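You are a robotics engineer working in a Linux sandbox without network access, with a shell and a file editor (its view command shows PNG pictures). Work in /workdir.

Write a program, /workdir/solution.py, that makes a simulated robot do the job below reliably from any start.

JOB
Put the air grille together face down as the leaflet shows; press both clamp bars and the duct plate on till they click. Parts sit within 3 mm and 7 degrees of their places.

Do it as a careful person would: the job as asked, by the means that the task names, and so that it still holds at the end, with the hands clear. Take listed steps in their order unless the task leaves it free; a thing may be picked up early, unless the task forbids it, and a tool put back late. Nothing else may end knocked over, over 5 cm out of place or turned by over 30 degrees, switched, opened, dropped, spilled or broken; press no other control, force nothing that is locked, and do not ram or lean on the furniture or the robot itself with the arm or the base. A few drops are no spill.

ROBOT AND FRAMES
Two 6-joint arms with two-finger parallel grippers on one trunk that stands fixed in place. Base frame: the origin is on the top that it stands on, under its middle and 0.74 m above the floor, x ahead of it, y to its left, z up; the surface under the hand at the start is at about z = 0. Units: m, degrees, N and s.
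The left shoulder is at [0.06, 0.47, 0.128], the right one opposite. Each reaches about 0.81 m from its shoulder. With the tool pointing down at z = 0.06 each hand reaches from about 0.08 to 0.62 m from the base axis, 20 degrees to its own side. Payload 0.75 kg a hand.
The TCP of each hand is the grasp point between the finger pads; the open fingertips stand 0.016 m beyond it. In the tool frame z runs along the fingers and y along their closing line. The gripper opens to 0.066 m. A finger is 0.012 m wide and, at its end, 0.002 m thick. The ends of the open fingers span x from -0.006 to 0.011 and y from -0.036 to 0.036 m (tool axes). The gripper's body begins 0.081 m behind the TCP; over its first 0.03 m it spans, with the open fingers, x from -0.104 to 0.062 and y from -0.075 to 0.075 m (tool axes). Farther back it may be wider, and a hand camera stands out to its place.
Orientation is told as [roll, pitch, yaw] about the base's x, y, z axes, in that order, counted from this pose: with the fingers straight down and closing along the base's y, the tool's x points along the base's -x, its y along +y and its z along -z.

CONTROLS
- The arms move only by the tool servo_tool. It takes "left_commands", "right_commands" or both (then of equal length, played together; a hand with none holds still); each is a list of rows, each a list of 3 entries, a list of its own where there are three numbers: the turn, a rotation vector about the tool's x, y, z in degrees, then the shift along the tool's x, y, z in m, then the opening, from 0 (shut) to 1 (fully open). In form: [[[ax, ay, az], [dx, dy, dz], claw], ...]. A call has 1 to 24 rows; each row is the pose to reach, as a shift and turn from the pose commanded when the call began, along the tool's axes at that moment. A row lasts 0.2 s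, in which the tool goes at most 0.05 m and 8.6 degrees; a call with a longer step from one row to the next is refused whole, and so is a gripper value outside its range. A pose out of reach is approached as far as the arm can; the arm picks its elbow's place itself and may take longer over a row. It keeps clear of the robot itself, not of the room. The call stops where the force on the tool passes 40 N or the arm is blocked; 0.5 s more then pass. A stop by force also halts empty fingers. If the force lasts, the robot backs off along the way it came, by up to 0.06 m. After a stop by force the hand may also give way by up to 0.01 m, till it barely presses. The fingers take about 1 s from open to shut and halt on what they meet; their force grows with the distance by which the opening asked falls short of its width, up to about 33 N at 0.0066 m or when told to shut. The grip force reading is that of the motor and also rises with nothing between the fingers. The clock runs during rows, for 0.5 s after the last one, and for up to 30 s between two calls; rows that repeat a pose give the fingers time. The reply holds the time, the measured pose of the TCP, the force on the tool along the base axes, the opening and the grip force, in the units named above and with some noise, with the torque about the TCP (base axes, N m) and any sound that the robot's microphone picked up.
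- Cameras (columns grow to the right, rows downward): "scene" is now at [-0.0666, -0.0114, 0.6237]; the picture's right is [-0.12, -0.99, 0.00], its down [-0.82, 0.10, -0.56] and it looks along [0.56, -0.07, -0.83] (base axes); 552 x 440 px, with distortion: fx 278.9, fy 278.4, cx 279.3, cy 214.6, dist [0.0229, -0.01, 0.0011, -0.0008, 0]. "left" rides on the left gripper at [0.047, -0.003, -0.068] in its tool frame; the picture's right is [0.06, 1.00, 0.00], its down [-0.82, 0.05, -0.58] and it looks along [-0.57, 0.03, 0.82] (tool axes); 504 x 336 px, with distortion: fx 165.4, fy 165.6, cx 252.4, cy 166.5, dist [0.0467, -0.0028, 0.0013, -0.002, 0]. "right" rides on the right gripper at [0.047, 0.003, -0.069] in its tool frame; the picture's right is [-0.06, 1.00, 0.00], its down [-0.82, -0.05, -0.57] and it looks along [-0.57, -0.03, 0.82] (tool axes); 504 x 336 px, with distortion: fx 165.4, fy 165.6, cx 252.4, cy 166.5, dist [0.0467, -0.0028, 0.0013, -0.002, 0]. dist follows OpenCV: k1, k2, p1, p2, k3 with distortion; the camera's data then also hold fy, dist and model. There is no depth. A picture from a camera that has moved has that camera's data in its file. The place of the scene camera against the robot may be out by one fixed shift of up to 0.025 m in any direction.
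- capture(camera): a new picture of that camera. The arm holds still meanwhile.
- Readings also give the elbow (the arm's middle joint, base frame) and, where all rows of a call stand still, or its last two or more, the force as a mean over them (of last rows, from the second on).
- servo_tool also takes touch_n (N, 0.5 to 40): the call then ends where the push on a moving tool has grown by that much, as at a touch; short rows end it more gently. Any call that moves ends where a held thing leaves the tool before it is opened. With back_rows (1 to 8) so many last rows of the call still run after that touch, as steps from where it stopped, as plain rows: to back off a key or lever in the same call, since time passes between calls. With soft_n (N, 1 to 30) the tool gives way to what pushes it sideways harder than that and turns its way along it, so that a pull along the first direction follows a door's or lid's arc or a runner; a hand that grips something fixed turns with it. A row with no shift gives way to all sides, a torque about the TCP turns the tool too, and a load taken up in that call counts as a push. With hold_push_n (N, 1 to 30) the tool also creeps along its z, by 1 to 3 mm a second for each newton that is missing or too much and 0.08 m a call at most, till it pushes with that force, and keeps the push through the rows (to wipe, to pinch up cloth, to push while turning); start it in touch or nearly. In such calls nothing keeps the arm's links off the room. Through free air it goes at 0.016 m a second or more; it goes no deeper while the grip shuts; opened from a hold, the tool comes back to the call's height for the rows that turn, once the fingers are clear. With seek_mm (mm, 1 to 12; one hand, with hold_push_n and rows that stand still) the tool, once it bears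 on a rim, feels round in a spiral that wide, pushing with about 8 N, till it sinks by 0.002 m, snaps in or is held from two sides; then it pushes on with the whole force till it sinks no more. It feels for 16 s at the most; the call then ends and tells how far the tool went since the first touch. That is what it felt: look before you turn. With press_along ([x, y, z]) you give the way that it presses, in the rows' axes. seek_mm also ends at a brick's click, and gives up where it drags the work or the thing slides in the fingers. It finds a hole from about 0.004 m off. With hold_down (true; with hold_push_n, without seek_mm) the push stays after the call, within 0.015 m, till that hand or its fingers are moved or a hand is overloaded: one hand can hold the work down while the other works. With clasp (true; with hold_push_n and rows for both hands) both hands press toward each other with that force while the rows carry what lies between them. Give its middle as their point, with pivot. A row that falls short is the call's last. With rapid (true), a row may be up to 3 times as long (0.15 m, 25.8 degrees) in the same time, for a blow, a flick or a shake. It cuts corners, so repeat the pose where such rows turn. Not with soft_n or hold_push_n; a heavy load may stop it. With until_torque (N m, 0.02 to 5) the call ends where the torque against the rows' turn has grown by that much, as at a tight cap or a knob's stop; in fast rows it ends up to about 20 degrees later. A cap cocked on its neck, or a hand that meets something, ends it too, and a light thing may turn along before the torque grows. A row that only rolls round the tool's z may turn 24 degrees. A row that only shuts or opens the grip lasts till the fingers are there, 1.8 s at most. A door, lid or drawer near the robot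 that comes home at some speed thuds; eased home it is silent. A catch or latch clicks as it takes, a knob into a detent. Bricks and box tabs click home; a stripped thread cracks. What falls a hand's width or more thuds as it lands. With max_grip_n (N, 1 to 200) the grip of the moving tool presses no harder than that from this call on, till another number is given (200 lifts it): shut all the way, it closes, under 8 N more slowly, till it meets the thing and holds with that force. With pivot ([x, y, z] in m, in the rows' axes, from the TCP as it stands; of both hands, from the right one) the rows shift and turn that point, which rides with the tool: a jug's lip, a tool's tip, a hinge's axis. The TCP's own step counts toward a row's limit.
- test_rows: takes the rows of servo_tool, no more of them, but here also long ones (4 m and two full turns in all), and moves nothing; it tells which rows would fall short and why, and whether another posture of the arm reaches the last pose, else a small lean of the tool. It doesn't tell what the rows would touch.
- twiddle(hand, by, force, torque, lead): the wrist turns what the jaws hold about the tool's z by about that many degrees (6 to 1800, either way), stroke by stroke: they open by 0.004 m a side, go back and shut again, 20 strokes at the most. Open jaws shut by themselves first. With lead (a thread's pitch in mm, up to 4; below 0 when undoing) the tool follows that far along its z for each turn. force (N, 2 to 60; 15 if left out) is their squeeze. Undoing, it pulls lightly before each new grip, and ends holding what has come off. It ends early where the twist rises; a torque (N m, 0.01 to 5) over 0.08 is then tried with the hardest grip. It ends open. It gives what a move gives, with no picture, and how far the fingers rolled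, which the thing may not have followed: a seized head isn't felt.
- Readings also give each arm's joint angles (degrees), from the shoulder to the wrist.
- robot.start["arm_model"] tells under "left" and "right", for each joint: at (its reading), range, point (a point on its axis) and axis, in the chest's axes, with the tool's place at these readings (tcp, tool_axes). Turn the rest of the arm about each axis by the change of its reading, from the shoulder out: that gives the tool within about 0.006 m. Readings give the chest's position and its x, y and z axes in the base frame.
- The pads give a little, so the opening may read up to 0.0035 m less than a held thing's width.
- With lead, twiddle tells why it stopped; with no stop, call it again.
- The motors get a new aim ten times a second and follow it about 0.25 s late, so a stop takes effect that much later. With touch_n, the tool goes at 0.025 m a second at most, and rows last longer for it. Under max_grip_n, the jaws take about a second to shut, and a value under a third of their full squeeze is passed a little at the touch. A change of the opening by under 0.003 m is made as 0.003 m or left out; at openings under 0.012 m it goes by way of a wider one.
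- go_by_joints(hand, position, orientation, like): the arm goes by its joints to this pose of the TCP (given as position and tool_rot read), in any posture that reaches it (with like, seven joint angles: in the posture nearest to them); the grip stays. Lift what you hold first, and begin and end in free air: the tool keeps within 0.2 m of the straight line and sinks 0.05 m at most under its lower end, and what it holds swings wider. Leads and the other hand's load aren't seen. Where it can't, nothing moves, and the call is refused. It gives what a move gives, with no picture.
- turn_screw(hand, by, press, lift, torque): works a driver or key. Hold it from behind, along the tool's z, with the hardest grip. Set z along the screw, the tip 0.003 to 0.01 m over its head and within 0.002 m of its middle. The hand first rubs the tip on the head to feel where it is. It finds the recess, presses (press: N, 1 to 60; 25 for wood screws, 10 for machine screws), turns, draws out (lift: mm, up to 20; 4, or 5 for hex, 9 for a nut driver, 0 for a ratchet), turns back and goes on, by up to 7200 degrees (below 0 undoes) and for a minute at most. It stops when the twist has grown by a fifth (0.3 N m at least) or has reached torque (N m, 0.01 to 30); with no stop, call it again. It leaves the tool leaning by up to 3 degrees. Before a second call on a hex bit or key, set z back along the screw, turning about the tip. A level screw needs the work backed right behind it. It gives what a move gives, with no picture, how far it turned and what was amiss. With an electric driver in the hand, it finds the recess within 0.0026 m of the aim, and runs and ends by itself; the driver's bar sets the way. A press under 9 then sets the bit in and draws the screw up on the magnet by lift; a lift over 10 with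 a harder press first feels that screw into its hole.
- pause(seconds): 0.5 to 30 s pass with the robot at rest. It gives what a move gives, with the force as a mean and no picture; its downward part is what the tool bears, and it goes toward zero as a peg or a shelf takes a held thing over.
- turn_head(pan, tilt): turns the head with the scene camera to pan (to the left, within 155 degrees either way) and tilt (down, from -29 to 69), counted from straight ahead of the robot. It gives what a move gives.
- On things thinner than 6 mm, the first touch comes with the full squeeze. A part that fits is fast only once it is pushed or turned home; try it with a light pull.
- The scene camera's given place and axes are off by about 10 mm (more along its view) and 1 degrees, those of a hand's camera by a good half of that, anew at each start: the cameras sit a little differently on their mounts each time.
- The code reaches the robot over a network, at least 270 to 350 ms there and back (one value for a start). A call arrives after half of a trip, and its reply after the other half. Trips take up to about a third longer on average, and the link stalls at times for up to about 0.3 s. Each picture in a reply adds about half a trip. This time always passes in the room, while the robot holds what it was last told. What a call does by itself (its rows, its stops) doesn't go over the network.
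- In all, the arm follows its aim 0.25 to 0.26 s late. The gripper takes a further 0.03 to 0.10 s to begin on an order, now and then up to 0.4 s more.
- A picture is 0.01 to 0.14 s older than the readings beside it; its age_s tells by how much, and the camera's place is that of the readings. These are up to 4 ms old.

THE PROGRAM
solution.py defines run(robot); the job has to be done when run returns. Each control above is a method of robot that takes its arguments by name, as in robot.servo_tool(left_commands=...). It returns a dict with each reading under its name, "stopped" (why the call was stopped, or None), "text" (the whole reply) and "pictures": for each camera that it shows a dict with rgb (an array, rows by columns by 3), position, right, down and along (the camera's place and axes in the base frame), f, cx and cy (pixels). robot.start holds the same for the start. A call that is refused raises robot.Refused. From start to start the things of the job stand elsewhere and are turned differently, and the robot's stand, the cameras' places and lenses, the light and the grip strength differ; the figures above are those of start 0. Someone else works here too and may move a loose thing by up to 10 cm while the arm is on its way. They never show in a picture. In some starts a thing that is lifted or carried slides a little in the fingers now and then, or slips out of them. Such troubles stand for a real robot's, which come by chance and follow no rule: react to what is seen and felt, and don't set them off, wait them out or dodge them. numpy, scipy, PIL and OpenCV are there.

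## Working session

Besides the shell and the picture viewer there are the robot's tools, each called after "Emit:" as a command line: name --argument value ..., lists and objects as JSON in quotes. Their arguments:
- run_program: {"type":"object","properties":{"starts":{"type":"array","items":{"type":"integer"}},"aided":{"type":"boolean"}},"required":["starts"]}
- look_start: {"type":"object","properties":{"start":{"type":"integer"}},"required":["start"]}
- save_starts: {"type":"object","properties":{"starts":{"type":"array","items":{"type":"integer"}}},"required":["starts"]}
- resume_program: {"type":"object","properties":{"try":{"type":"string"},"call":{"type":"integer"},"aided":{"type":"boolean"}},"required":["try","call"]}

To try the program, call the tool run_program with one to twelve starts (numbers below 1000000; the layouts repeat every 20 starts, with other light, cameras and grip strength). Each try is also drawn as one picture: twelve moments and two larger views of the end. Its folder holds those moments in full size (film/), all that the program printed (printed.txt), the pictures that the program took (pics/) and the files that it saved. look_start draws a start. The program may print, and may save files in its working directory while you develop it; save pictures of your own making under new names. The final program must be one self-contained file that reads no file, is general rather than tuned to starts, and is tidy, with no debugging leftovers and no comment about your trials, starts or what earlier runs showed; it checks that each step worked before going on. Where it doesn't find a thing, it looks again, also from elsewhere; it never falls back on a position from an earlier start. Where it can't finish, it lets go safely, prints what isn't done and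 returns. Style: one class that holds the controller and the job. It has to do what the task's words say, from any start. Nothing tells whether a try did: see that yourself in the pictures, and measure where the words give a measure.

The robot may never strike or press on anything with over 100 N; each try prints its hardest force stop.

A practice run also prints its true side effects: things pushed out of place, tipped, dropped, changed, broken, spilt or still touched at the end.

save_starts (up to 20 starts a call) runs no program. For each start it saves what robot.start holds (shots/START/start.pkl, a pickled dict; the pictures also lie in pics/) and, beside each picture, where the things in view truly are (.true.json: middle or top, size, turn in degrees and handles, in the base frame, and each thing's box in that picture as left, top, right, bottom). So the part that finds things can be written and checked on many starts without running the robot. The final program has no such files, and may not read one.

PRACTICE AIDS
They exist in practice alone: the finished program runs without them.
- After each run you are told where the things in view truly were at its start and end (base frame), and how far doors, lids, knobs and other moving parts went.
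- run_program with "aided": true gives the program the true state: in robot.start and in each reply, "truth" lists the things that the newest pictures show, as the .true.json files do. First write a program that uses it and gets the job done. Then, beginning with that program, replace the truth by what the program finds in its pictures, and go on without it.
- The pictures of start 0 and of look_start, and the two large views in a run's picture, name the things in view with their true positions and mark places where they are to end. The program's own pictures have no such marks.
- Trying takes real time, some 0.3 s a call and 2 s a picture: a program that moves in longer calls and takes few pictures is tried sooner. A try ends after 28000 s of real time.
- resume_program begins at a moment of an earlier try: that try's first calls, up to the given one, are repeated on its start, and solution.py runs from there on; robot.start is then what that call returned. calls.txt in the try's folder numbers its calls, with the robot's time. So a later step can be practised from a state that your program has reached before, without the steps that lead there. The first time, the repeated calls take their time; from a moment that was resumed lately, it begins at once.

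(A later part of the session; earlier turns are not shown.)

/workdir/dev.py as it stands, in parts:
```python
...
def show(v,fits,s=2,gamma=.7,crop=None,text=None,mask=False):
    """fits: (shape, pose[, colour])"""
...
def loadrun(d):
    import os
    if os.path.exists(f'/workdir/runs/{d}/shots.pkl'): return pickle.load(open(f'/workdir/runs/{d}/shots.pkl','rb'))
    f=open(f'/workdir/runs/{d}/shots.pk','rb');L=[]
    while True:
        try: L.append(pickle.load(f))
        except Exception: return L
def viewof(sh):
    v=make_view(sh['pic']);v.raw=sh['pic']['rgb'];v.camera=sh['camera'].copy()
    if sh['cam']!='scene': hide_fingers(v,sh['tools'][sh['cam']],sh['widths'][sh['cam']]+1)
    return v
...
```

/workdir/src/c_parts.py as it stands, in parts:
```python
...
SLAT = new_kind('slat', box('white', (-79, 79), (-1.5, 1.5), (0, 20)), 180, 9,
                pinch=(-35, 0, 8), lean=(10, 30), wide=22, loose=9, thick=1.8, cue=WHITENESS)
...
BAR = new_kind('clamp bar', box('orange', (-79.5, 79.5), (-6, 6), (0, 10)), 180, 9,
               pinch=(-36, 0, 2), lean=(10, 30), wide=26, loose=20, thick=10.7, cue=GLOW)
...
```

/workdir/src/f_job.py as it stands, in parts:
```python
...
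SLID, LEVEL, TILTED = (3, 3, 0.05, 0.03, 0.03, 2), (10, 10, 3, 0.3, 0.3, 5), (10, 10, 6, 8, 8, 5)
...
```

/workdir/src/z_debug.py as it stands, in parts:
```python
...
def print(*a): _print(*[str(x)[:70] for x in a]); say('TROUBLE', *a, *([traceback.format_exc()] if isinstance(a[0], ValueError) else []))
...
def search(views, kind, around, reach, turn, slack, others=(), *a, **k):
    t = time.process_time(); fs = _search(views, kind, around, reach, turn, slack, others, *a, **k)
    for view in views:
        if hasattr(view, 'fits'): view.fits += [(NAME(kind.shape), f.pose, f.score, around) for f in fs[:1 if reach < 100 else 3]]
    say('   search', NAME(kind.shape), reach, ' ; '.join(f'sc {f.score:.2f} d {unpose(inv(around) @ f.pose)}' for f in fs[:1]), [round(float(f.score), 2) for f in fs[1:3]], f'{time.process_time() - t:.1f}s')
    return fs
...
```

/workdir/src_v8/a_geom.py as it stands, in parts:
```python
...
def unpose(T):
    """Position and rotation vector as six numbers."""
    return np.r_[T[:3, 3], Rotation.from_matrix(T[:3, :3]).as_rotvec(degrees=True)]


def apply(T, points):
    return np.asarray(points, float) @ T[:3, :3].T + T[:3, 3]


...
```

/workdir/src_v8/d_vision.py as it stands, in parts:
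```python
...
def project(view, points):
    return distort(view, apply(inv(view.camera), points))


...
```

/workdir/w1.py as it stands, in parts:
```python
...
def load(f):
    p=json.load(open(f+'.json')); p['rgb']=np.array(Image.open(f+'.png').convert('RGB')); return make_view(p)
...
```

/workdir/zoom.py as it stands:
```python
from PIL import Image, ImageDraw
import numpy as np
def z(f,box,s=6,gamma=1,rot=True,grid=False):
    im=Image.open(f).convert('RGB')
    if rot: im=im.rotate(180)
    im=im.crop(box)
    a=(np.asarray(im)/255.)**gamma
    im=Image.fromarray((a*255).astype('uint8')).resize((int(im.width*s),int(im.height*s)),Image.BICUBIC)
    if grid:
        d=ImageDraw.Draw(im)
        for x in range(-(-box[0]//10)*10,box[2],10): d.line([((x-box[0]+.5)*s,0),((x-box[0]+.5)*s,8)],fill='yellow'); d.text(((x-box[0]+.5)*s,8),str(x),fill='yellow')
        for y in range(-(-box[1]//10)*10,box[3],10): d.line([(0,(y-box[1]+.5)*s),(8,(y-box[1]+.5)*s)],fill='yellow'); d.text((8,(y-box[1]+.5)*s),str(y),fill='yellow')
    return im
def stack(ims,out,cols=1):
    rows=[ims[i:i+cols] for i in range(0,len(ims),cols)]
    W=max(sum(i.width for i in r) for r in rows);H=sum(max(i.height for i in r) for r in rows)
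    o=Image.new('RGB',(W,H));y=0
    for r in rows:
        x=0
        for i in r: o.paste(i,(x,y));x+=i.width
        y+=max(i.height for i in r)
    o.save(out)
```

```bash
cd /workdir; cat > ho.py <<'EOF'
import re,sys,glob,numpy as np
np.set_printoptions(precision=1,suppress=True,linewidth=200)
def vec(l): return np.array(re.search(r'\[(.*?)\]',l).group(1).split(),float)
for d in sorted(sum([glob.glob(f'runs/{r}_start*') for r in sys.argv[1:]],[])):
    try: L=open(d+'/dev.txt').read().split('\n')
    except: continue
    for i,l in enumerate(L):
        if not l.startswith('>> hand_over'): continue
        blk=[]
        for m in L[i+1:]:
            if m.startswith('>> hand_over') or m.startswith('>> HUNT') or 'CHECK' in m or m.startswith('>> put_back'): break
            blk.append(m)
        s=[m for m in blk if re.match(r'   search (SLAT|BAR|SIDEW)',m) and 'sc' in m]
        h=[m for m in blk if 'held d' in m]; M=[m for m in blk if 'MEASURE' in m and 'truth' in m]
        tr=[m[8:30] for m in blk if m.startswith('TROUBLE')]
        if len(s)<2 or not M: continue
        a,b=vec(s[0]),vec(s[1]); hd=vec(h[0]); e=vec(M[0])[:3]-vec(M[0].split('truth')[1]); e2=vec(M[min(1,len(M)-1)])[:3]-vec(M[min(1,len(M)-1)].split('truth')[1])
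        tl=float(M[0].split('tilt')[1].split()[0]); tl=min(tl,180-tl)
        print(d[5:],s[0].split()[1][:4],'two',a[[0,2,4]],'close',b[[0,2]],'held',hd[[0,2,4]],'| err',e[[0,2]],e2[[0,2]],'pitch',round(vec(M[0])[4]),tl,tr)
EOF
python ho.py 02{0..9} 03{0..9} 040 | cut -c1-200
```

```text
023_start41 BAR two [-4.5  5.6  0.2] close [-0.4 -0.8] held [ 0.1 -0.9  1.5] | err [-0.3 -0.6] [-0.2  0.6] pitch 2 4.0 []
025_start60 SLAT two [-2.2 -1.7  0.7] close [-0.2  0.9] held [1. 0. 0.] | err [0.9 0.8] [0.7 1.6] pitch 0 1.0 []
025_start60 SLAT two [ 6.1 -0.8 -0.2] close [-0.1  5.7] held [ 0.1  0.3 -0.5] | err [-0.8  4.8] [-0.9  4.5] pitch -1 1.0 ['the slat did not go in']
025_start60 BAR two [4.5 1.  1. ] close [0.1 0.6] held [ 0.2  0.  -0. ] | err [-0.2  0.2] [0.3 0.5] pitch 1 2.0 []
025_start60 BAR two [ 3.2 -0.4  0.7] close [-0.2  2.3] held [ 0.3  0.  -0. ] | err [0.3 0.5] [-0.1  0.8] pitch 0 0.0 []
025_start63 SLAT two [ 0.3  1.8 -0.5] close [0.  0.3] held [ 0.2  0.  -0. ] | err [0.  0.8] [-0.8  1.6] pitch 1 1.0 []
025_start63 SLAT two [0.8 0.6 0.4] close [0.5 1.6] held [ 1.   3.  -4.8] | err [0.6 1.7] [-1.   1.8] pitch -4 4.0 []
025_start63 BAR two [ 0.6  1.2 -0.2] close [0.5 0.3] held [ 0.5 -0.  -0. ] | err [-1.2  0.6] [-1.2  1.2] pitch 0 3.0 []
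025_start63 BAR two [ 2.4 -0.2 -0.9] close [ 1.2 -1.5] held [ 0.8  0.3 -0.5] | err [ 1.8 -1.1] [ 1.  -0.3] pitch 0 2.0 []
025_start64 SLAT two [-1.9 -0.   0.7] close [-0.2  0.4] held [ 2.2  0.  -0. ] | err [0.1 0.5] [0.1 0.8] pitch 0 1.0 []
025_start64 SLAT two [ 3.7 -0.   0.3] close [0.2 0.1] held [ 0.8  0.  -0. ] | err [ 0.1 -0.4] [-0.5  0.2] pitch 0 1.0 []
025_start64 SLAT two [-1.3 -0.2  0.4] close [-0.5  0.1] held [ 0.9 -0.5  0.7] | err [-0.4  0.5] [-0.2  0.5] pitch 1 1.0 []
025_start64 BAR two [0.8 2.5 1. ] close [-0.3 -0.4] held [ 0.2 -0.3  0.5] | err [40.3  2. ] [0.2 1.4] pitch 0 0.0 ['the frame is not where']
025_start65 SLAT two [-3.  -3.7  0.5] close [0.5 1. ] held [0.8 0.  0. ] | err [ 1.1 -0.2] [1.2 0.3] pitch 0 1.0 []
025_start65 BAR two [ 0.5 -0.7  1. ] close [0.2 1.1] held [ 0.1  4.4 -7. ] | err [-0.2  1.9] [-1.2  3.6] pitch -7 8.0 []
027_start120 SLAT two [-2.7  0.9  2. ] close [ 0.2 -0.9] held [0.3 0.  0. ] | err [0.2 0.7] [0.8 0.9] pitch 0 1.0 []
027_start120 BAR two [0.2 2.4 0. ] close [-0.5 -0.3] held [ 1.7 -0.3  0.5] | err [-1.   1.2] [-0.3  0.6] pitch 1 2.0 []
027_start120 BAR two [ 1.6  1.9 -0.3] close [ 0.8 -1.2] held [ 0.   0.2 -0.3] | err [ 0.8 -1. ] [ 1.4 -1.5] pitch 0 1.0 []
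027_start127 BAR two [2.4 1.5 1.3] close [0.6 0.1] held [ 0.5  0.  -0. ] | err [ 0.7 -1. ] [-0.9  0.2] pitch 1 2.0 ['stopped in row 12 (rig']
027_start127 BAR two [-3.   0.8  0.6] close [-2.8  1.9] held [ 2.1 -1.   1.5] | err [-0.2  0.5] [0.4 1.4] pitch 2 3.0 []
027_start137 BAR two [1.5 1.  0.9] close [-0.1  0.5] held [0.2 0.  0. ] | err [0.4 0.1] [-0.5  0.5] pitch 1 3.0 []
027_start137 BAR two [1.9 0.6 0.8] close [-0.3  1.2] held [ 0.5 -0.   0. ] | err [-0.7  0.5] [-1.2  1.1] pitch 0 0.0 []
028_start141 BAR two [-3.5  1.5 -0.6] close [-0.5  0.5] held [ 0.6 -0.8  1.2] | err [-0.8  1.1] [-1.1  1.1] pitch 2 2.0 []
029_start201 BAR two [-3.4  3.  -0.5] close [-0.8 -0.3] held [-0.3 -0.3  0.5] | err [-1.1  2.6] [-0.6  3. ] pitch 1 3.0 []
030_start221 BAR two [-3.   2.7 -0.3] close [ 0.6 -1. ] held [ 0.5 -0.2  0.3] | err [0.8 0.1] [0.8 0.6] pitch 1 3.0 []
034_start321 SLAT two [-2.9  2.   0.3] close [-4.8  7.1] held [ 1.  0. -0.] | err [-10.8   4. ] [-13.4  -2. ] pitch 0 2.0 ['the slat cannot be bro']
034_start321 BAR two [-2.1  1.8  0.9] close [0.3 1.5] held [-0.8 -0.3  0.5] | err [-2.4  4. ] [-3.6  4.4] pitch 0 2.0 []
034_start321 BAR two [2.4 2.3 0.6] close [-0.6  1.9] held [ 0.  0. -0.] | err [-1.   1.1] [-4.4  1.2] pitch -1 1.0 []
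034_start321 BAR two [2.2 3.6 1.2] close [0.2 1.9] held [ 0.8  0.  -0. ] | err [-1.5  1.8] [-1.9  2. ] pitch 1 1.0 []
034_start326 BAR two [ 0.6  0.2 -0.7] close [-0.4  0.1] held [ 0.5  0.  -0. ] | err [0.7 1.8] [-0.2  1.6] pitch 1 2.0 []
034_start338 SLAT two [-0.8  2.2  1.1] close [-0.3 -0.3] held [-1.8 -0.1  0.2] | err [-1.6  1.8] [-6.   0.9] pitch 1 1.0 []
035_start341 BAR two [-1.1  0.7 -1. ] close [0.4 0.2] held [-0.  -0.2  0.2] | err [0.4 1.1] [-1.5  1.7] pitch 1 3.0 []
037_start401 BAR two [-2.3  2.   0. ] close [-0.1  0.1] held [-0.  -0.3  0.5] | err [0.  1.1] [-0.9  2.1] pitch 1 3.0 []
037_start407 SLAT two [-7.2  0.3  2.2] close [-2.2  6.6] held [-2.  -0.1  0.3] | err [-12.7   4.6] [-13.8   4. ] pitch 1 1.0 ['the slat catches on th']
037_start407 SLAT two [-0.1 -1.3  0.4] close [-0.1  0.2] held [-0.  -0.2  0.2] | err [-0.1  0.1] [-0.1  0. ] pitch 0 1.0 []
039_start400 SLAT two [3.2 3.  1. ] close [0.2 1.1] held [-1.  0.  0.] | err [2.3 1.4] [-0.4  2. ] pitch 0 1.0 []
039_start400 SLAT two [-0.8  2.1 -0.1] close [2.1 7.2] held [ 0.3  0.2 -0.2] | err [0.7 7. ] [-3.5  7.6] pitch 0 2.0 []
039_start400 SLAT two [-0.9  2.6 -0.8] close [1.8 5.5] held [0.3 0.  0. ] | err [2.  6.4] [-1.6  6.3] pitch 1 2.0 []
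039_start402 SLAT two [ 2.   1.9 -0.5] close [-4.9  4.8] held [-1.  0.  0.] | err [-5.2  4.5] [-6.3  1.7] pitch 0 1.0 ['row 22 steps farther t', 'the slat did not go in']
039_start402 SLAT two [ 2.7  2.1 -0.7] close [-4.4  3.2] held [-0.6 -0.3  0.5] | err [-4.4  2.2] [-6.5  1.7] pitch 1 1.0 ['row 21 steps farther t']
039_start404 SLAT two [-2.5  1.4  0.5] close [-1.2  2.1] held [-3.3  0.6 -1. ] | err [-9.9  2.5] [-10.6   1.2] pitch -1 1.0 ['the slat catches on th']
039_start404 SLAT two [-0.3 -0.3 -0.1] close [-0.2 -0. ] held [-0.2  0.  -0. ] | err [0.  0.7] [-0.2  0.5] pitch 0 1.0 []
039_start404 SLAT two [1.  2.7 1.2] close [-5.1  1.4] held [ 1.8  0.2 -0.3] | err [-5.2  1.6] [-5.3  1.3] pitch 1 1.0 []
039_start404 SLAT two [-0.9  0.1 -0.2] close [-0.   0.2] held [ 0.2  0.  -0. ] | err [-0.1 -0.1] [-0.7  0.6] pitch 1 1.0 []
039_start405 SLAT two [-2.6 -0.3  0.8] close [-5.9  0.9] held [ 1.7 -0.3  0.5] | err [-4.8  2.5] [-5.4  3.2] pitch 1 1.0 []
039_start405 SLAT two [-3.2  0.9  0.9] close [-6.6  2.2] held [ 1.9 -0.5  0.8] | err [-4.4  2.8] [-4.7  2.5] pitch 1 1.0 []
039_start405 SLAT two [1.2 1.1 0.8] close [ 2.4 -0.8] held [ 0.8  0.2 -0.2] | err [ 4.2 -1. ] [ 0.1 -2. ] pitch 0 1.0 []
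039_start405 SLAT two [ 4.4 -1.2  0.3] close [0.3 1.1] held [0.5 0.  0. ] | err [3.4 0. ] [-1.  -0.2] pitch 0 1.0 []
040_start400 SLAT two [6.2 2.7 0.3] close [ 0.8 -1.5] held [-0.3 -0.2  0.3] | err [ 3.5 -1.7] [ 0.5 -1.5] pitch 0 1.0 []
040_start400 SLAT two [8.1 1.5 0.2] close [ 0.8 -1.1] held [ 0.  0. -0.] | err [ 1.9 -0.5] [1.3 0.1] pitch 0 0.0 []
040_start400 SLAT two [9.9 0.5 0.1] close [0.2 0.4] held [-0.3  0.   0. ] | err [0.5 0.5] [0.2 1.1] pitch 0 1.0 []
040_start400 SLAT two [-4.6  1.5 -0.1] close [5.1 2.3] held [-0.2 -2.8  4.5] | err [-5.7  0.8] [-15.2 -12.1] pitch 5 2.0 ['the slat did not go in']
040_start400 SLAT two [-1.7  0.7  0.8] close [-4.9  1.7] held [-1.4  0.3 -0.5] | err [-6.2  1.6] [-6.8  1.5] pitch 0 1.0 ['the slat catches on th']
040_start402 SLAT two [-1.5  2.5  0.4] close [-1.9  0.1] held [ 1.8 -0.6  1. ] | err [-1.1  0.3] [-1.4 -0.2] pitch 1 1.0 []
040_start404 SLAT two [-4.5  3.6 -1.3] close [0.7 0.2] held [ 0.   0.2 -0.2] | err [-0.4  0.5] [-1.4  0.4] pitch 0 1.0 []
040_start404 SLAT two [-0.6  3.   1.4] close [-5.9  2.4] held [-2.1  0.4 -0.8] | err [-5.6  1.4] [-6.7  2. ] pitch 0 1.0 ['the slat catches on th']
040_start404 SLAT two [ 2.9  0.6 -0.3] close [-2.1  0.5] held [ 2.5 -0.2  0.2] | err [-0.8  0.7] [-0.7  0.6] pitch 1 1.0 []
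040_start404 SLAT two [5.8 2.7 1.1] close [ 0.  -1.1] held [ 0.5  0.2 -0.3] | err [ 2.7 -0.5] [-0.1 -0.6] pitch 1 2.0 []
040_start405 SLAT two [ 2.5 -0.1  1.1] close [0.9 1.2] held [ 0.3  0.2 -0.2] | err [3.6 0.9] [-1.2  0.3] pitch 0 0.0 []
040_start405 SLAT two [2.6 0.2 0.3] close [0.9 2.1] held [ 1.8  0.2 -0.2] | err [ 3.5 -0.3] [-0.3 -0.6] pitch 0 1.0 []
```

```bash
cd /workdir; for r in 037_start407 039_start404 040_start400 034_start321; do echo $r; grep -A7 ">> hand_over" runs/$r/dev.txt | grep "look\|search" | awk '/look/{printf "%s ",$2} /search/{printf "[%s %s %s %s %s] ",$2,$5,$7,$8,$9} END{print ""}'; done; cat u3.py
```

```text
037_start407
60 61 [SLAT 0.47 [-7.2 1.1 0.3] 62 [SLAT 0.64 [-2.2 0.1 6.6] 79 80 [SLAT 0.75 [-0.1 -3.9 -1.3] 81 [SLAT 0.69 [-0.1 0.1 0.2] 
039_start404
17 18 [SLAT 0.57 [-4.2 0.9 4.] 19 [SLAT 0.59 [ 4.8 -0.5] 54 55 [SLAT 0.55 [-2.5 -0.2 1.4] 56 [SLAT 0.61 [-1.2 0.4 2.1] 78 79 [SLAT 0.70 [-0.3 -1.2 -0.3] 80 [SLAT 0.72 [-0.2 -0.4 -0.] 102 103 [SLAT 0.53 [ 1. -2.4] 104 [SLAT 0.55 [-5.1 0.6 1.4] 125 126 [SLAT 0.53 [ 2.1 -1.6] 127 [SLAT 0.63 [-5.7 0.4 2.9] 156 157 [SLAT 0.70 [-0.9 -2.2 0.1] 158 [SLAT 0.61 [-0. -0.2 0.2] 
040_start400
17 18 [SLAT 0.64 [ 6.2 -4.6] 19 [SLAT 0.67 [ 0.8 -0.4] 42 43 [SLAT 0.66 [ 8.1 -2.5] 44 [SLAT 0.68 [ 0.8 -0.3] 59 60 [SLAT 0.66 [ 9.9 -7.2] 61 [SLAT 0.61 [ 0.2 0.] 111 112 [SLAT 0.60 [-4.6 -1.3 1.5] 113 [SLAT 0.59 [ 5.1 -0.1] 172 173 [SLAT 0.72 [-1.7 2.7 0.7] 174 [SLAT 0.84 [-4.9 -0.7 1.7] 
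034_start321
83 84 [SLAT 0.52 [-2.9 0.9 2.] 85 [SLAT 0.63 [-4.8 0.6 7.1] 127 128 [SIDEWAYS_BAR 0.48 [ 2.6 1.7] 129 [SIDEWAYS_BAR 0.59 [ 3.8 -0.6] 130 131 [BAR 0.62 [-2.1 0.9 1.8] 132 [BAR 0.65 [ 0.3 -0.] 142 143 [BAR 0.56 [ 2.4 4.8] 144 [BAR 0.68 [-0.6 -0.8 1.9] 160 161 [SIDEWAYS_BAR 0.60 [-1.5 -0.3 0.7] 162 [SIDEWAYS_BAR 0.67 [-0.5 0.1 1.2] 163 164 [BAR 0.47 [ 2.2 5.2] 165 [BAR 0.67 [ 0.2 -0.6] 
from dev import *
ims=[]
for r,ids in eval(sys.argv[1]):
    S=loadrun(r)
    for i in ids: ims.append(show(viewof(S[i]),[] if 'raw' in sys.argv else fitsof(S[i]),s=float(sys.argv[3]),gamma=.8,crop=eval(sys.argv[4]),text=f'{r} {i}'))
stack(ims,'v/a.png',int(sys.argv[2]))
```

```bash
cd /workdir; python u3.py "[('037_start407',[60,61,62]),('039_start404',[54,55,56]),('040_start400',[111,112,113]),('034_start321',[83,84,85])]" 3 1.5 "(100,0,420,250)"
```

```text
(no output)
```

View /workdir/v/a.png

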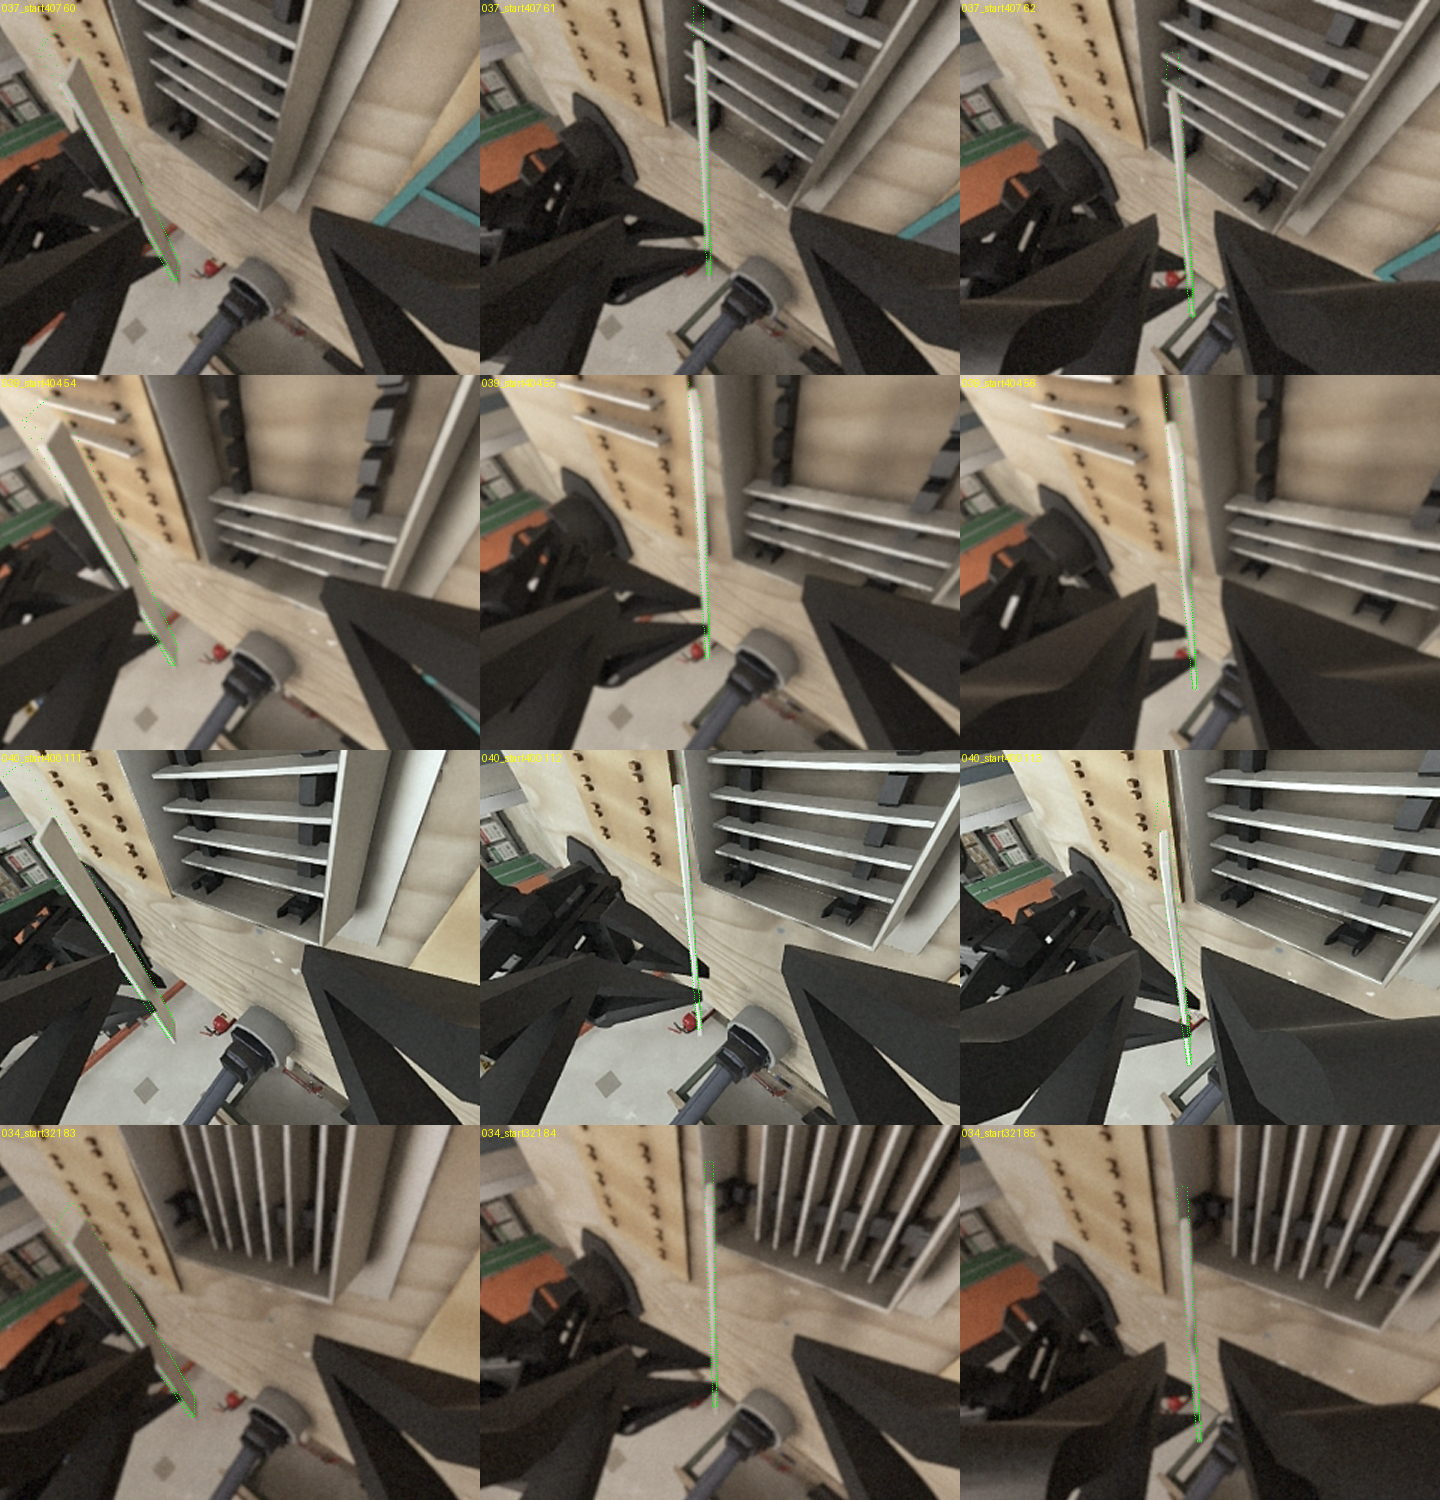

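```bash
cd /workdir; cat dev.py | head -50
```

```text
import glob,json,pickle,time,sys
exec(''.join(open(f).read() for f in sorted(glob.glob('/workdir/src/[a-e]_*.py'))))
from PIL import Image,ImageDraw
from zoom import stack
np.set_printoptions(precision=2,suppress=True,linewidth=200)
def loadv(f):
    d=json.load(open(f.replace('.png','.json')));d['rgb']=np.array(Image.open(f).convert('RGB'));v=make_view(d);v.raw=d['rgb'];v.name=f;return v
def darkmask(v):
    g=cv2.GaussianBlur(v.raw.astype('f4').max(2),(0,0),1);m=(g<42).astype('u1');m[:135]=0
    m=cv2.morphologyEx(m,cv2.MORPH_OPEN,np.ones((7,7),'u1'))
    n,l=cv2.connectedComponents(m);keep=set(l[-5:,:].ravel())|set(l[200:,:3].ravel())|set(l[200:,-3:].ravel());keep.discard(0)
    v.hidden=cv2.dilate(np.isin(l,list(keep)).astype('u1'),np.ones((9,9),'u1'))>0
    return v
def show(v,fits,s=2,gamma=.7,crop=None,text=None,mask=False):
    """fits: (shape, pose[, colour])"""
    raw=v.raw.astype('f4')
    if mask: raw=raw+v.hidden[...,None]*np.array([0,0,70])+v.explained.any(0)[...,None]*np.array([0,50,0])
    im=cv2.resize(((raw.clip(0,255)/255.)**gamma*255).astype('u1'),None,fx=s,fy=s,interpolation=cv2.INTER_CUBIC)
    for sh,T,*c in fits:
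        e=outline(v,sh,T)
        for u in e.pixels: cv2.circle(im,(int((u[0]+.5)*s),int((u[1]+.5)*s)),1 if s>2 else 0,c[0] if c else (0,255,0),-1)
    if crop is not None: im=im[int(crop[1]*s):int(crop[3]*s),int(crop[0]*s):int(crop[2]*s)]
    im=Image.fromarray(im)
    if text: ImageDraw.Draw(im).text((2,2),text,fill=(255,255,0))
    return im
def plot(series,title='',w=310,h=230,yr=None):
    im=Image.new('RGB',(w,h),'white');d=ImageDraw.Draw(im);P=np.array([(x,y) for x,y,*_ in series],float)
    lo,hi=P.min(0)-1e-6,P.max(0)+1e-6
    if yr: lo[1],hi[1]=yr
    f=lambda x,y:(32+(x-lo[0])/(hi[0]-lo[0])*(w-40),h-16-(y-lo[1])/(hi[1]-lo[1])*(h-30))
    for k in np.linspace(0,1,5):
        y=lo[1]+k*(hi[1]-lo[1]);d.line([f(lo[0],y),f(hi[0],y)],fill=(220,220,220));d.text((0,f(0,y)[1]-5),'%.2f'%y,fill='black')
        x=lo[0]+k*(hi[0]-lo[0]);d.text((f(x,0)[0]-12,h-12),'%.0f'%x,fill='black')
    for x,y,c,*r in series:
        u,v=f(x,y);d.ellipse([u-2,v-2,u+2,v+2],fill=c if not r or r[0] else None,outline=c)
    d.text((60,0),title,fill='black');return im
def loadrun(d):
    import os
    if os.path.exists(f'/workdir/runs/{d}/shots.pkl'): return pickle.load(open(f'/workdir/runs/{d}/shots.pkl','rb'))
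    f=open(f'/workdir/runs/{d}/shots.pk','rb');L=[]
    while True:
        try: L.append(pickle.load(f))
        except Exception: return L
def viewof(sh):
    v=make_view(sh['pic']);v.raw=sh['pic']['rgb'];v.camera=sh['camera'].copy()
    if sh['cam']!='scene': hide_fingers(v,sh['tools'][sh['cam']],sh['widths'][sh['cam']]+1)
    return v
def fitsof(sh):
    return [(globals()[n].shape,T) for n,T,sc,a in sh['fits']]
def tilt_of(T): return np.degrees(np.arccos(np.clip(T[2, 2], -1, 1)))
```

```bash
cd /workdir; nproc; cat > ho2.py <<'EOF'
from dev import *
import re
def vec(l): return np.array(re.search(r'\[(.*?)\]',l).group(1).split(),float)
D=[]
for d in sorted(sum([glob.glob(f'runs/{r}_start*') for r in ['025','027','034','037','038','039','040']],[])):
    try: L=open(d+'/dev.txt').read().split('\n')
    except: continue
    S=None
    for i,l in enumerate(L):
        if not l.startswith('>> hand_over'): continue
        blk=[]
        for m in L[i+1:]:
            if m.startswith('>> hand_over') or m.startswith('>> HUNT') or 'CHECK' in m or m.startswith('>> put_back'): break
            blk.append(m)
        s=[m for m in blk if re.match(r'   search (SLAT)',m) and 'sc' in m]
        if len(s)<2: continue
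        ids=[int(m.split()[1]) for m in blk if m.startswith('  look')][:3]
        S=S or loadrun(d[5:])
        if ids[2]>=len(S): continue
        D.append(dict(name=f'{d[5:]} {ids[0]}',shots=[S[k] for k in ids],around=S[ids[0]]['fits'][0][3],two=S[ids[0]]['fits'][0][1],close=S[ids[2]]['fits'][0][1]))
pickle.dump(D,open('ho.pkl','wb')); print(len(D))
EOF
python ho2.py
cat > ho3.py <<'EOF'
from dev import *
from multiprocessing import Pool
D=pickle.load(open('ho.pkl','rb'))
PINCHED=(10,10,6,2,8,5);TILTED=(10,10,6,8,8,5)
def variant(e):
    sh=Record(**vars(SLAT.shape)); vert=abs(sh.spans[:,2])>0.1
    sh.emphasis=np.where(vert,e,sh.emphasis)
    return Record(**{**vars(SLAT),'shape':sh})
def one(d):
    views=[viewof(s) for s in d['shots'][:2]];out=[]
    for e in (1,5,10):
        f=search(views,variant(e),d['around'],15,9,PINCHED,heights=(0,-7,7),tries=2)
        out.append((f[0].pose,f[0].score))
    return out
if __name__=='__main__':
    R=Pool(4).map(one,D)
    for d,o in zip(D,R):
        print(d['name'].ljust(18),unpose(inv(d['around'])@d['two'])[[0,2,3]].round(1),'|',' | '.join(f"{sc:.2f} {unpose(inv(d['around'])@T)[[0,2,3]].round(1)}" for T,sc in o))
    pickle.dump(R,open('ho3.pkl','wb'))
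EOF
time python ho3.py
```

```text
2
44
025_start60 25     [-2.2 -1.7 -0.1] | 0.74 [-2.2 -1.7  1.2] | 0.72 [-2.2 -1.7  1.5] | 0.72 [-2.2 -1.8  1.7]
025_start60 64     [ 6.1 -0.8 -3. ] | 0.52 [ 6.  -0.9 -0.2] | 0.46 [ 6.1 -0.9  0.4] | 0.41 [ 6.1 -1.   0.2]
025_start63 24     [ 0.3  1.8 -0.2] | 0.62 [ 0.3  1.8 -0.1] | 0.54 [ 0.4  1.7 -0.1] | 0.50 [ 0.6  1.6 -2.9]
025_start63 56     [ 0.8  0.6 -2.3] | 0.64 [0.8 0.6 0.5] | 0.55 [ 0.9  0.5 -1.6] | 0.51 [-3.2  1.3 -2.5]
025_start64 24     [-1.9 -0.   3.8] | 0.68 [-1.9 -0.1  3.5] | 0.62 [-1.9 -0.1  3.4] | 0.58 [-1.9 -0.1  3.5]
025_start64 55     [ 3.7 -0.  -2.9] | 0.71 [ 3.7 -0.1 -2.7] | 0.66 [ 3.9 -0.2 -3.1] | 0.64 [ 4.  -0.3 -3.3]
025_start64 72     [-1.3 -0.2  3.5] | 0.69 [-1.3 -0.3  3.2] | 0.62 [-1.3 -0.2  4.2] | 0.57 [-1.2 -0.2  4.9]
025_start65 82     [-3.  -3.7  1.8] | 0.70 [-3.  -3.7  1.6] | 0.65 [-3.1 -3.7  1.4] | 0.61 [-3.1 -3.6  1.4]
027_start120 31    [-2.7  0.9  5.7] | 0.70 [-2.5  0.8  4.9] | 0.59 [-2.6  0.8 -0.2] | 0.57 [-9.8  2.3  5.9]
034_start321 83    [-2.9  2.   2.6] | 0.52 [-2.9  2.   2.6] | 0.42 [-2.4  2.5 -1.3] | 0.37 [-2.4  2.6 -2.2]
034_start338 64    [-0.8  2.2 -2.4] | 0.59 [-0.8  2.2 -2.4] | 0.54 [-0.3  2.  -2.2] | 0.52 [-0.2  2.  -2.3]
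037_start407 60    [-7.2  0.3  1.1] | 0.47 [-7.2  0.3  1.1] | 0.39 [ 1.1 -0.2  1.3] | 0.37 [ 2.  -1.2 -2.9]
037_start407 79    [-0.1 -1.3  1.5] | 0.75 [-0.1 -1.3  1.5] | 0.73 [ 0.  -1.4 -0.2] | 0.70 [ 0.  -1.5 -0.5]
039_start400 17    [ 3.2  3.  -1.3] | 0.66 [ 3.2  3.  -1.3] | 0.59 [ 3.4  2.9 -0.2] | 0.55 [3.5 2.9 0. ]
039_start400 48    [-0.8  2.1 -3.4] | 0.62 [-0.8  2.1 -3.4] | 0.55 [-0.8  2.1 -3.4] | 0.54 [-6.9  2.1 -3.5]
039_start400 116   [-0.9  2.6 -3.1] | 0.65 [-0.9  2.6 -3.1] | 0.55 [ 1.6  2.2 -1.9] | 0.58 [-7.2  2.5 -3.3]
039_start402 97    [2.  1.9 0.4] | 0.52 [2.  1.9 0.4] | 0.49 [ 1.9  2.2 -0.3] | 0.46 [ 1.8  2.5 -1.2]
039_start402 124   [ 2.7  2.1 -0.2] | 0.65 [ 2.7  2.  -0.2] | 0.57 [-1.5  2.6 -0.8] | 0.52 [-4.3  3.  -0.9]
039_start404 17    [-4.2  4.   0.5] | 0.57 [-4.2  4.   0.5] | 0.48 [ 0.7  3.1 -0.5] | 0.46 [ 0.9  3.  -0.7]
039_start404 54    [-2.5  1.4  1.8] | 0.55 [-2.5  1.4  1.8] | 0.49 [ 2.5  0.3 -2.1] | 0.48 [ 2.6  0.1 -2.3]
039_start404 78    [-0.3 -0.3  1.3] | 0.70 [-0.3 -0.3  1.3] | 0.67 [-0.3 -0.3  1.4] | 0.63 [-0.3 -0.3  1.3]
039_start404 102   [1.  2.7 0.6] | 0.53 [1.  2.7 0.6] | 0.45 [1.7 2.5 0.8] | 0.42 [1.  2.7 0.4]
039_start404 125   [2.1 1.2 0.5] | 0.53 [2.1 1.2 0.5] | 0.42 [-0.8  1.8  0.4] | 0.44 [ 2.6  0.9 -3.9]
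039_start404 156   [-0.9  0.1 -0.3] | 0.71 [-0.9  0.1 -0.3] | 0.66 [-0.9  0.1 -0.4] | 0.64 [-0.9  0.1 -0.4]
039_start405 17    [-2.6 -0.3  0.1] | 0.67 [-2.6 -0.3  0.1] | 0.60 [-2.4 -0.3  0.3] | 0.55 [-2.3 -0.4  0.4]
039_start405 58    [-3.2  0.9  2.7] | 0.61 [-3.2  0.9  2.7] | 0.54 [-3.2  1.   3.1] | 0.48 [-3.2  1.1  3.5]
039_start405 90    [ 1.2  1.1 -1. ] | 0.57 [ 1.2  1.1 -1. ] | 0.49 [ 2.3  1.  -0.9] | 0.45 [ 2.2  1.1 -0.8]
039_start405 107   [ 4.4 -1.2 -0.6] | 0.57 [ 3.6 -1.1 -0.6] | 0.51 [ 3.6 -1.   0.3] | 0.47 [ 3.4 -1.1  2.2]
040_start400 17    [ 6.2  2.7 -4.1] | 0.63 [6.  2.7 2. ] | 0.57 [6.  2.7 1.9] | 0.53 [-8.   2.7 -3.7]
040_start400 42    [ 8.1  1.5 -3.3] | 0.66 [ 8.1  1.5 -3.1] | 0.61 [ 8.3  1.4 -3.2] | 0.58 [ 8.4  1.3 -3.4]
040_start400 59    [ 9.9  0.5 -7.8] | 0.65 [10.   0.5 -6.3] | 0.59 [-6.6  0.8 -6. ] | 0.57 [-6.5  0.9 -6.1]
040_start400 111   [-4.6  1.5 -3.2] | 0.60 [-4.6  1.5 -2.9] | 0.61 [ 8.6  1.1 -3.7] | 0.55 [ 8.8  1.  -4.7]
040_start400 172   [-1.7  0.7  3.8] | 0.74 [-1.7  0.5 -0.4] | 0.67 [-1.8  0.6  0.2] | 0.68 [-1.9  0.9  4.6]
040_start402 104   [-5.7 -0.7  5.4] | 0.61 [-6.1 -0.6  4.5] | 0.56 [-7.4 -0.3  4.2] | 0.53 [-8.1 -0.3  4.1]
040_start402 129   [ 6.6  5.6 -2.1] | 0.57 [ 7.   5.5 -2. ] | 0.51 [ 7.3  5.5 -2.3] | 0.46 [ 7.3  5.5 -2.5]
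040_start402 138   [-1.5  2.5  1.3] | 0.76 [-1.5  2.5  1.3] | 0.67 [-1.   2.4  0.4] | 0.63 [-1.1  2.4 -0.8]
040_start404 17    [5.2 1.9 0.8] | 0.60 [5.2 1.9 0.7] | 0.53 [5.4 1.7 1. ] | 0.49 [5.8 1.4 0.3]
040_start404 69    [-8.   5.6 -8.7] | 0.58 [-8.   5.2 -0.1] | 0.49 [-9.7  5.6 -4.3] | 0.48 [-10.7   5.9  -4.6]
040_start404 78    [-4.5  3.6  3.7] | 0.47 [-2.2  4.1 -4. ] | 0.52 [-30.5   3.4   3.1] | 0.48 [-31.7   3.6   3.2]
040_start404 101   [-0.6  3.   0.7] | 0.53 [-0.7  3.   0.6] | 0.45 [-0.5  3.  -0. ] | 0.41 [-0.4  2.9 -0.5]
040_start404 138   [ 2.9  0.6 -3.2] | 0.71 [ 2.9  0.6 -1.1] | 0.65 [3.1 0.5 0.4] | 0.62 [3.1 0.5 0.5]
040_start404 160   [ 5.8  2.7 -2.1] | 0.57 [ 5.8  2.7 -2. ] | 0.52 [ 5.8  2.8 -1.7] | 0.47 [ 5.8  2.9 -1.6]
040_start405 78    [ 2.5 -0.1 -0.2] | 0.59 [ 2.5 -0.1 -0.2] | 0.54 [ 2.5 -0.1  1.1] | 0.50 [ 2.5 -0.1  1.7]
040_start405 95    [ 2.6  0.2 -0.6] | 0.57 [ 2.7  0.2 -0.6] | 0.52 [ 4.  -0.2  0.2] | 0.47 [-6.5 -0.2 -1. ]
real	0m21.151s
user	0m40.122s
sys	0m1.348s
```

```bash
cd /workdir; cat > ho4.py <<'EOF'
from dev import *
D=pickle.load(open('ho.pkl','rb'));R=pickle.load(open(sys.argv[1],'rb'));k=int(sys.argv[2]);ims=[]
for i in eval(sys.argv[3]):
    d=D[i];T=R[i][k][0]
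    for s in d['shots'][:2]:
        v=viewof(s);u=project(v,apply(T,[(-79,0,10)]))[0].clip((40,30),(460,300))
        ims.append(show(v,[(SLAT.shape,T)],s=3.5,gamma=.8,crop=(u[0]-35,u[1]-30,u[0]+35,u[1]+50),text=d['name']))
stack(ims,'v/a.png',6)
EOF
python ho4.py ho3.pkl 0 "[0,4,9,10,11,14,15,17,19,24,25,28]"
```

```text
(no output)
```

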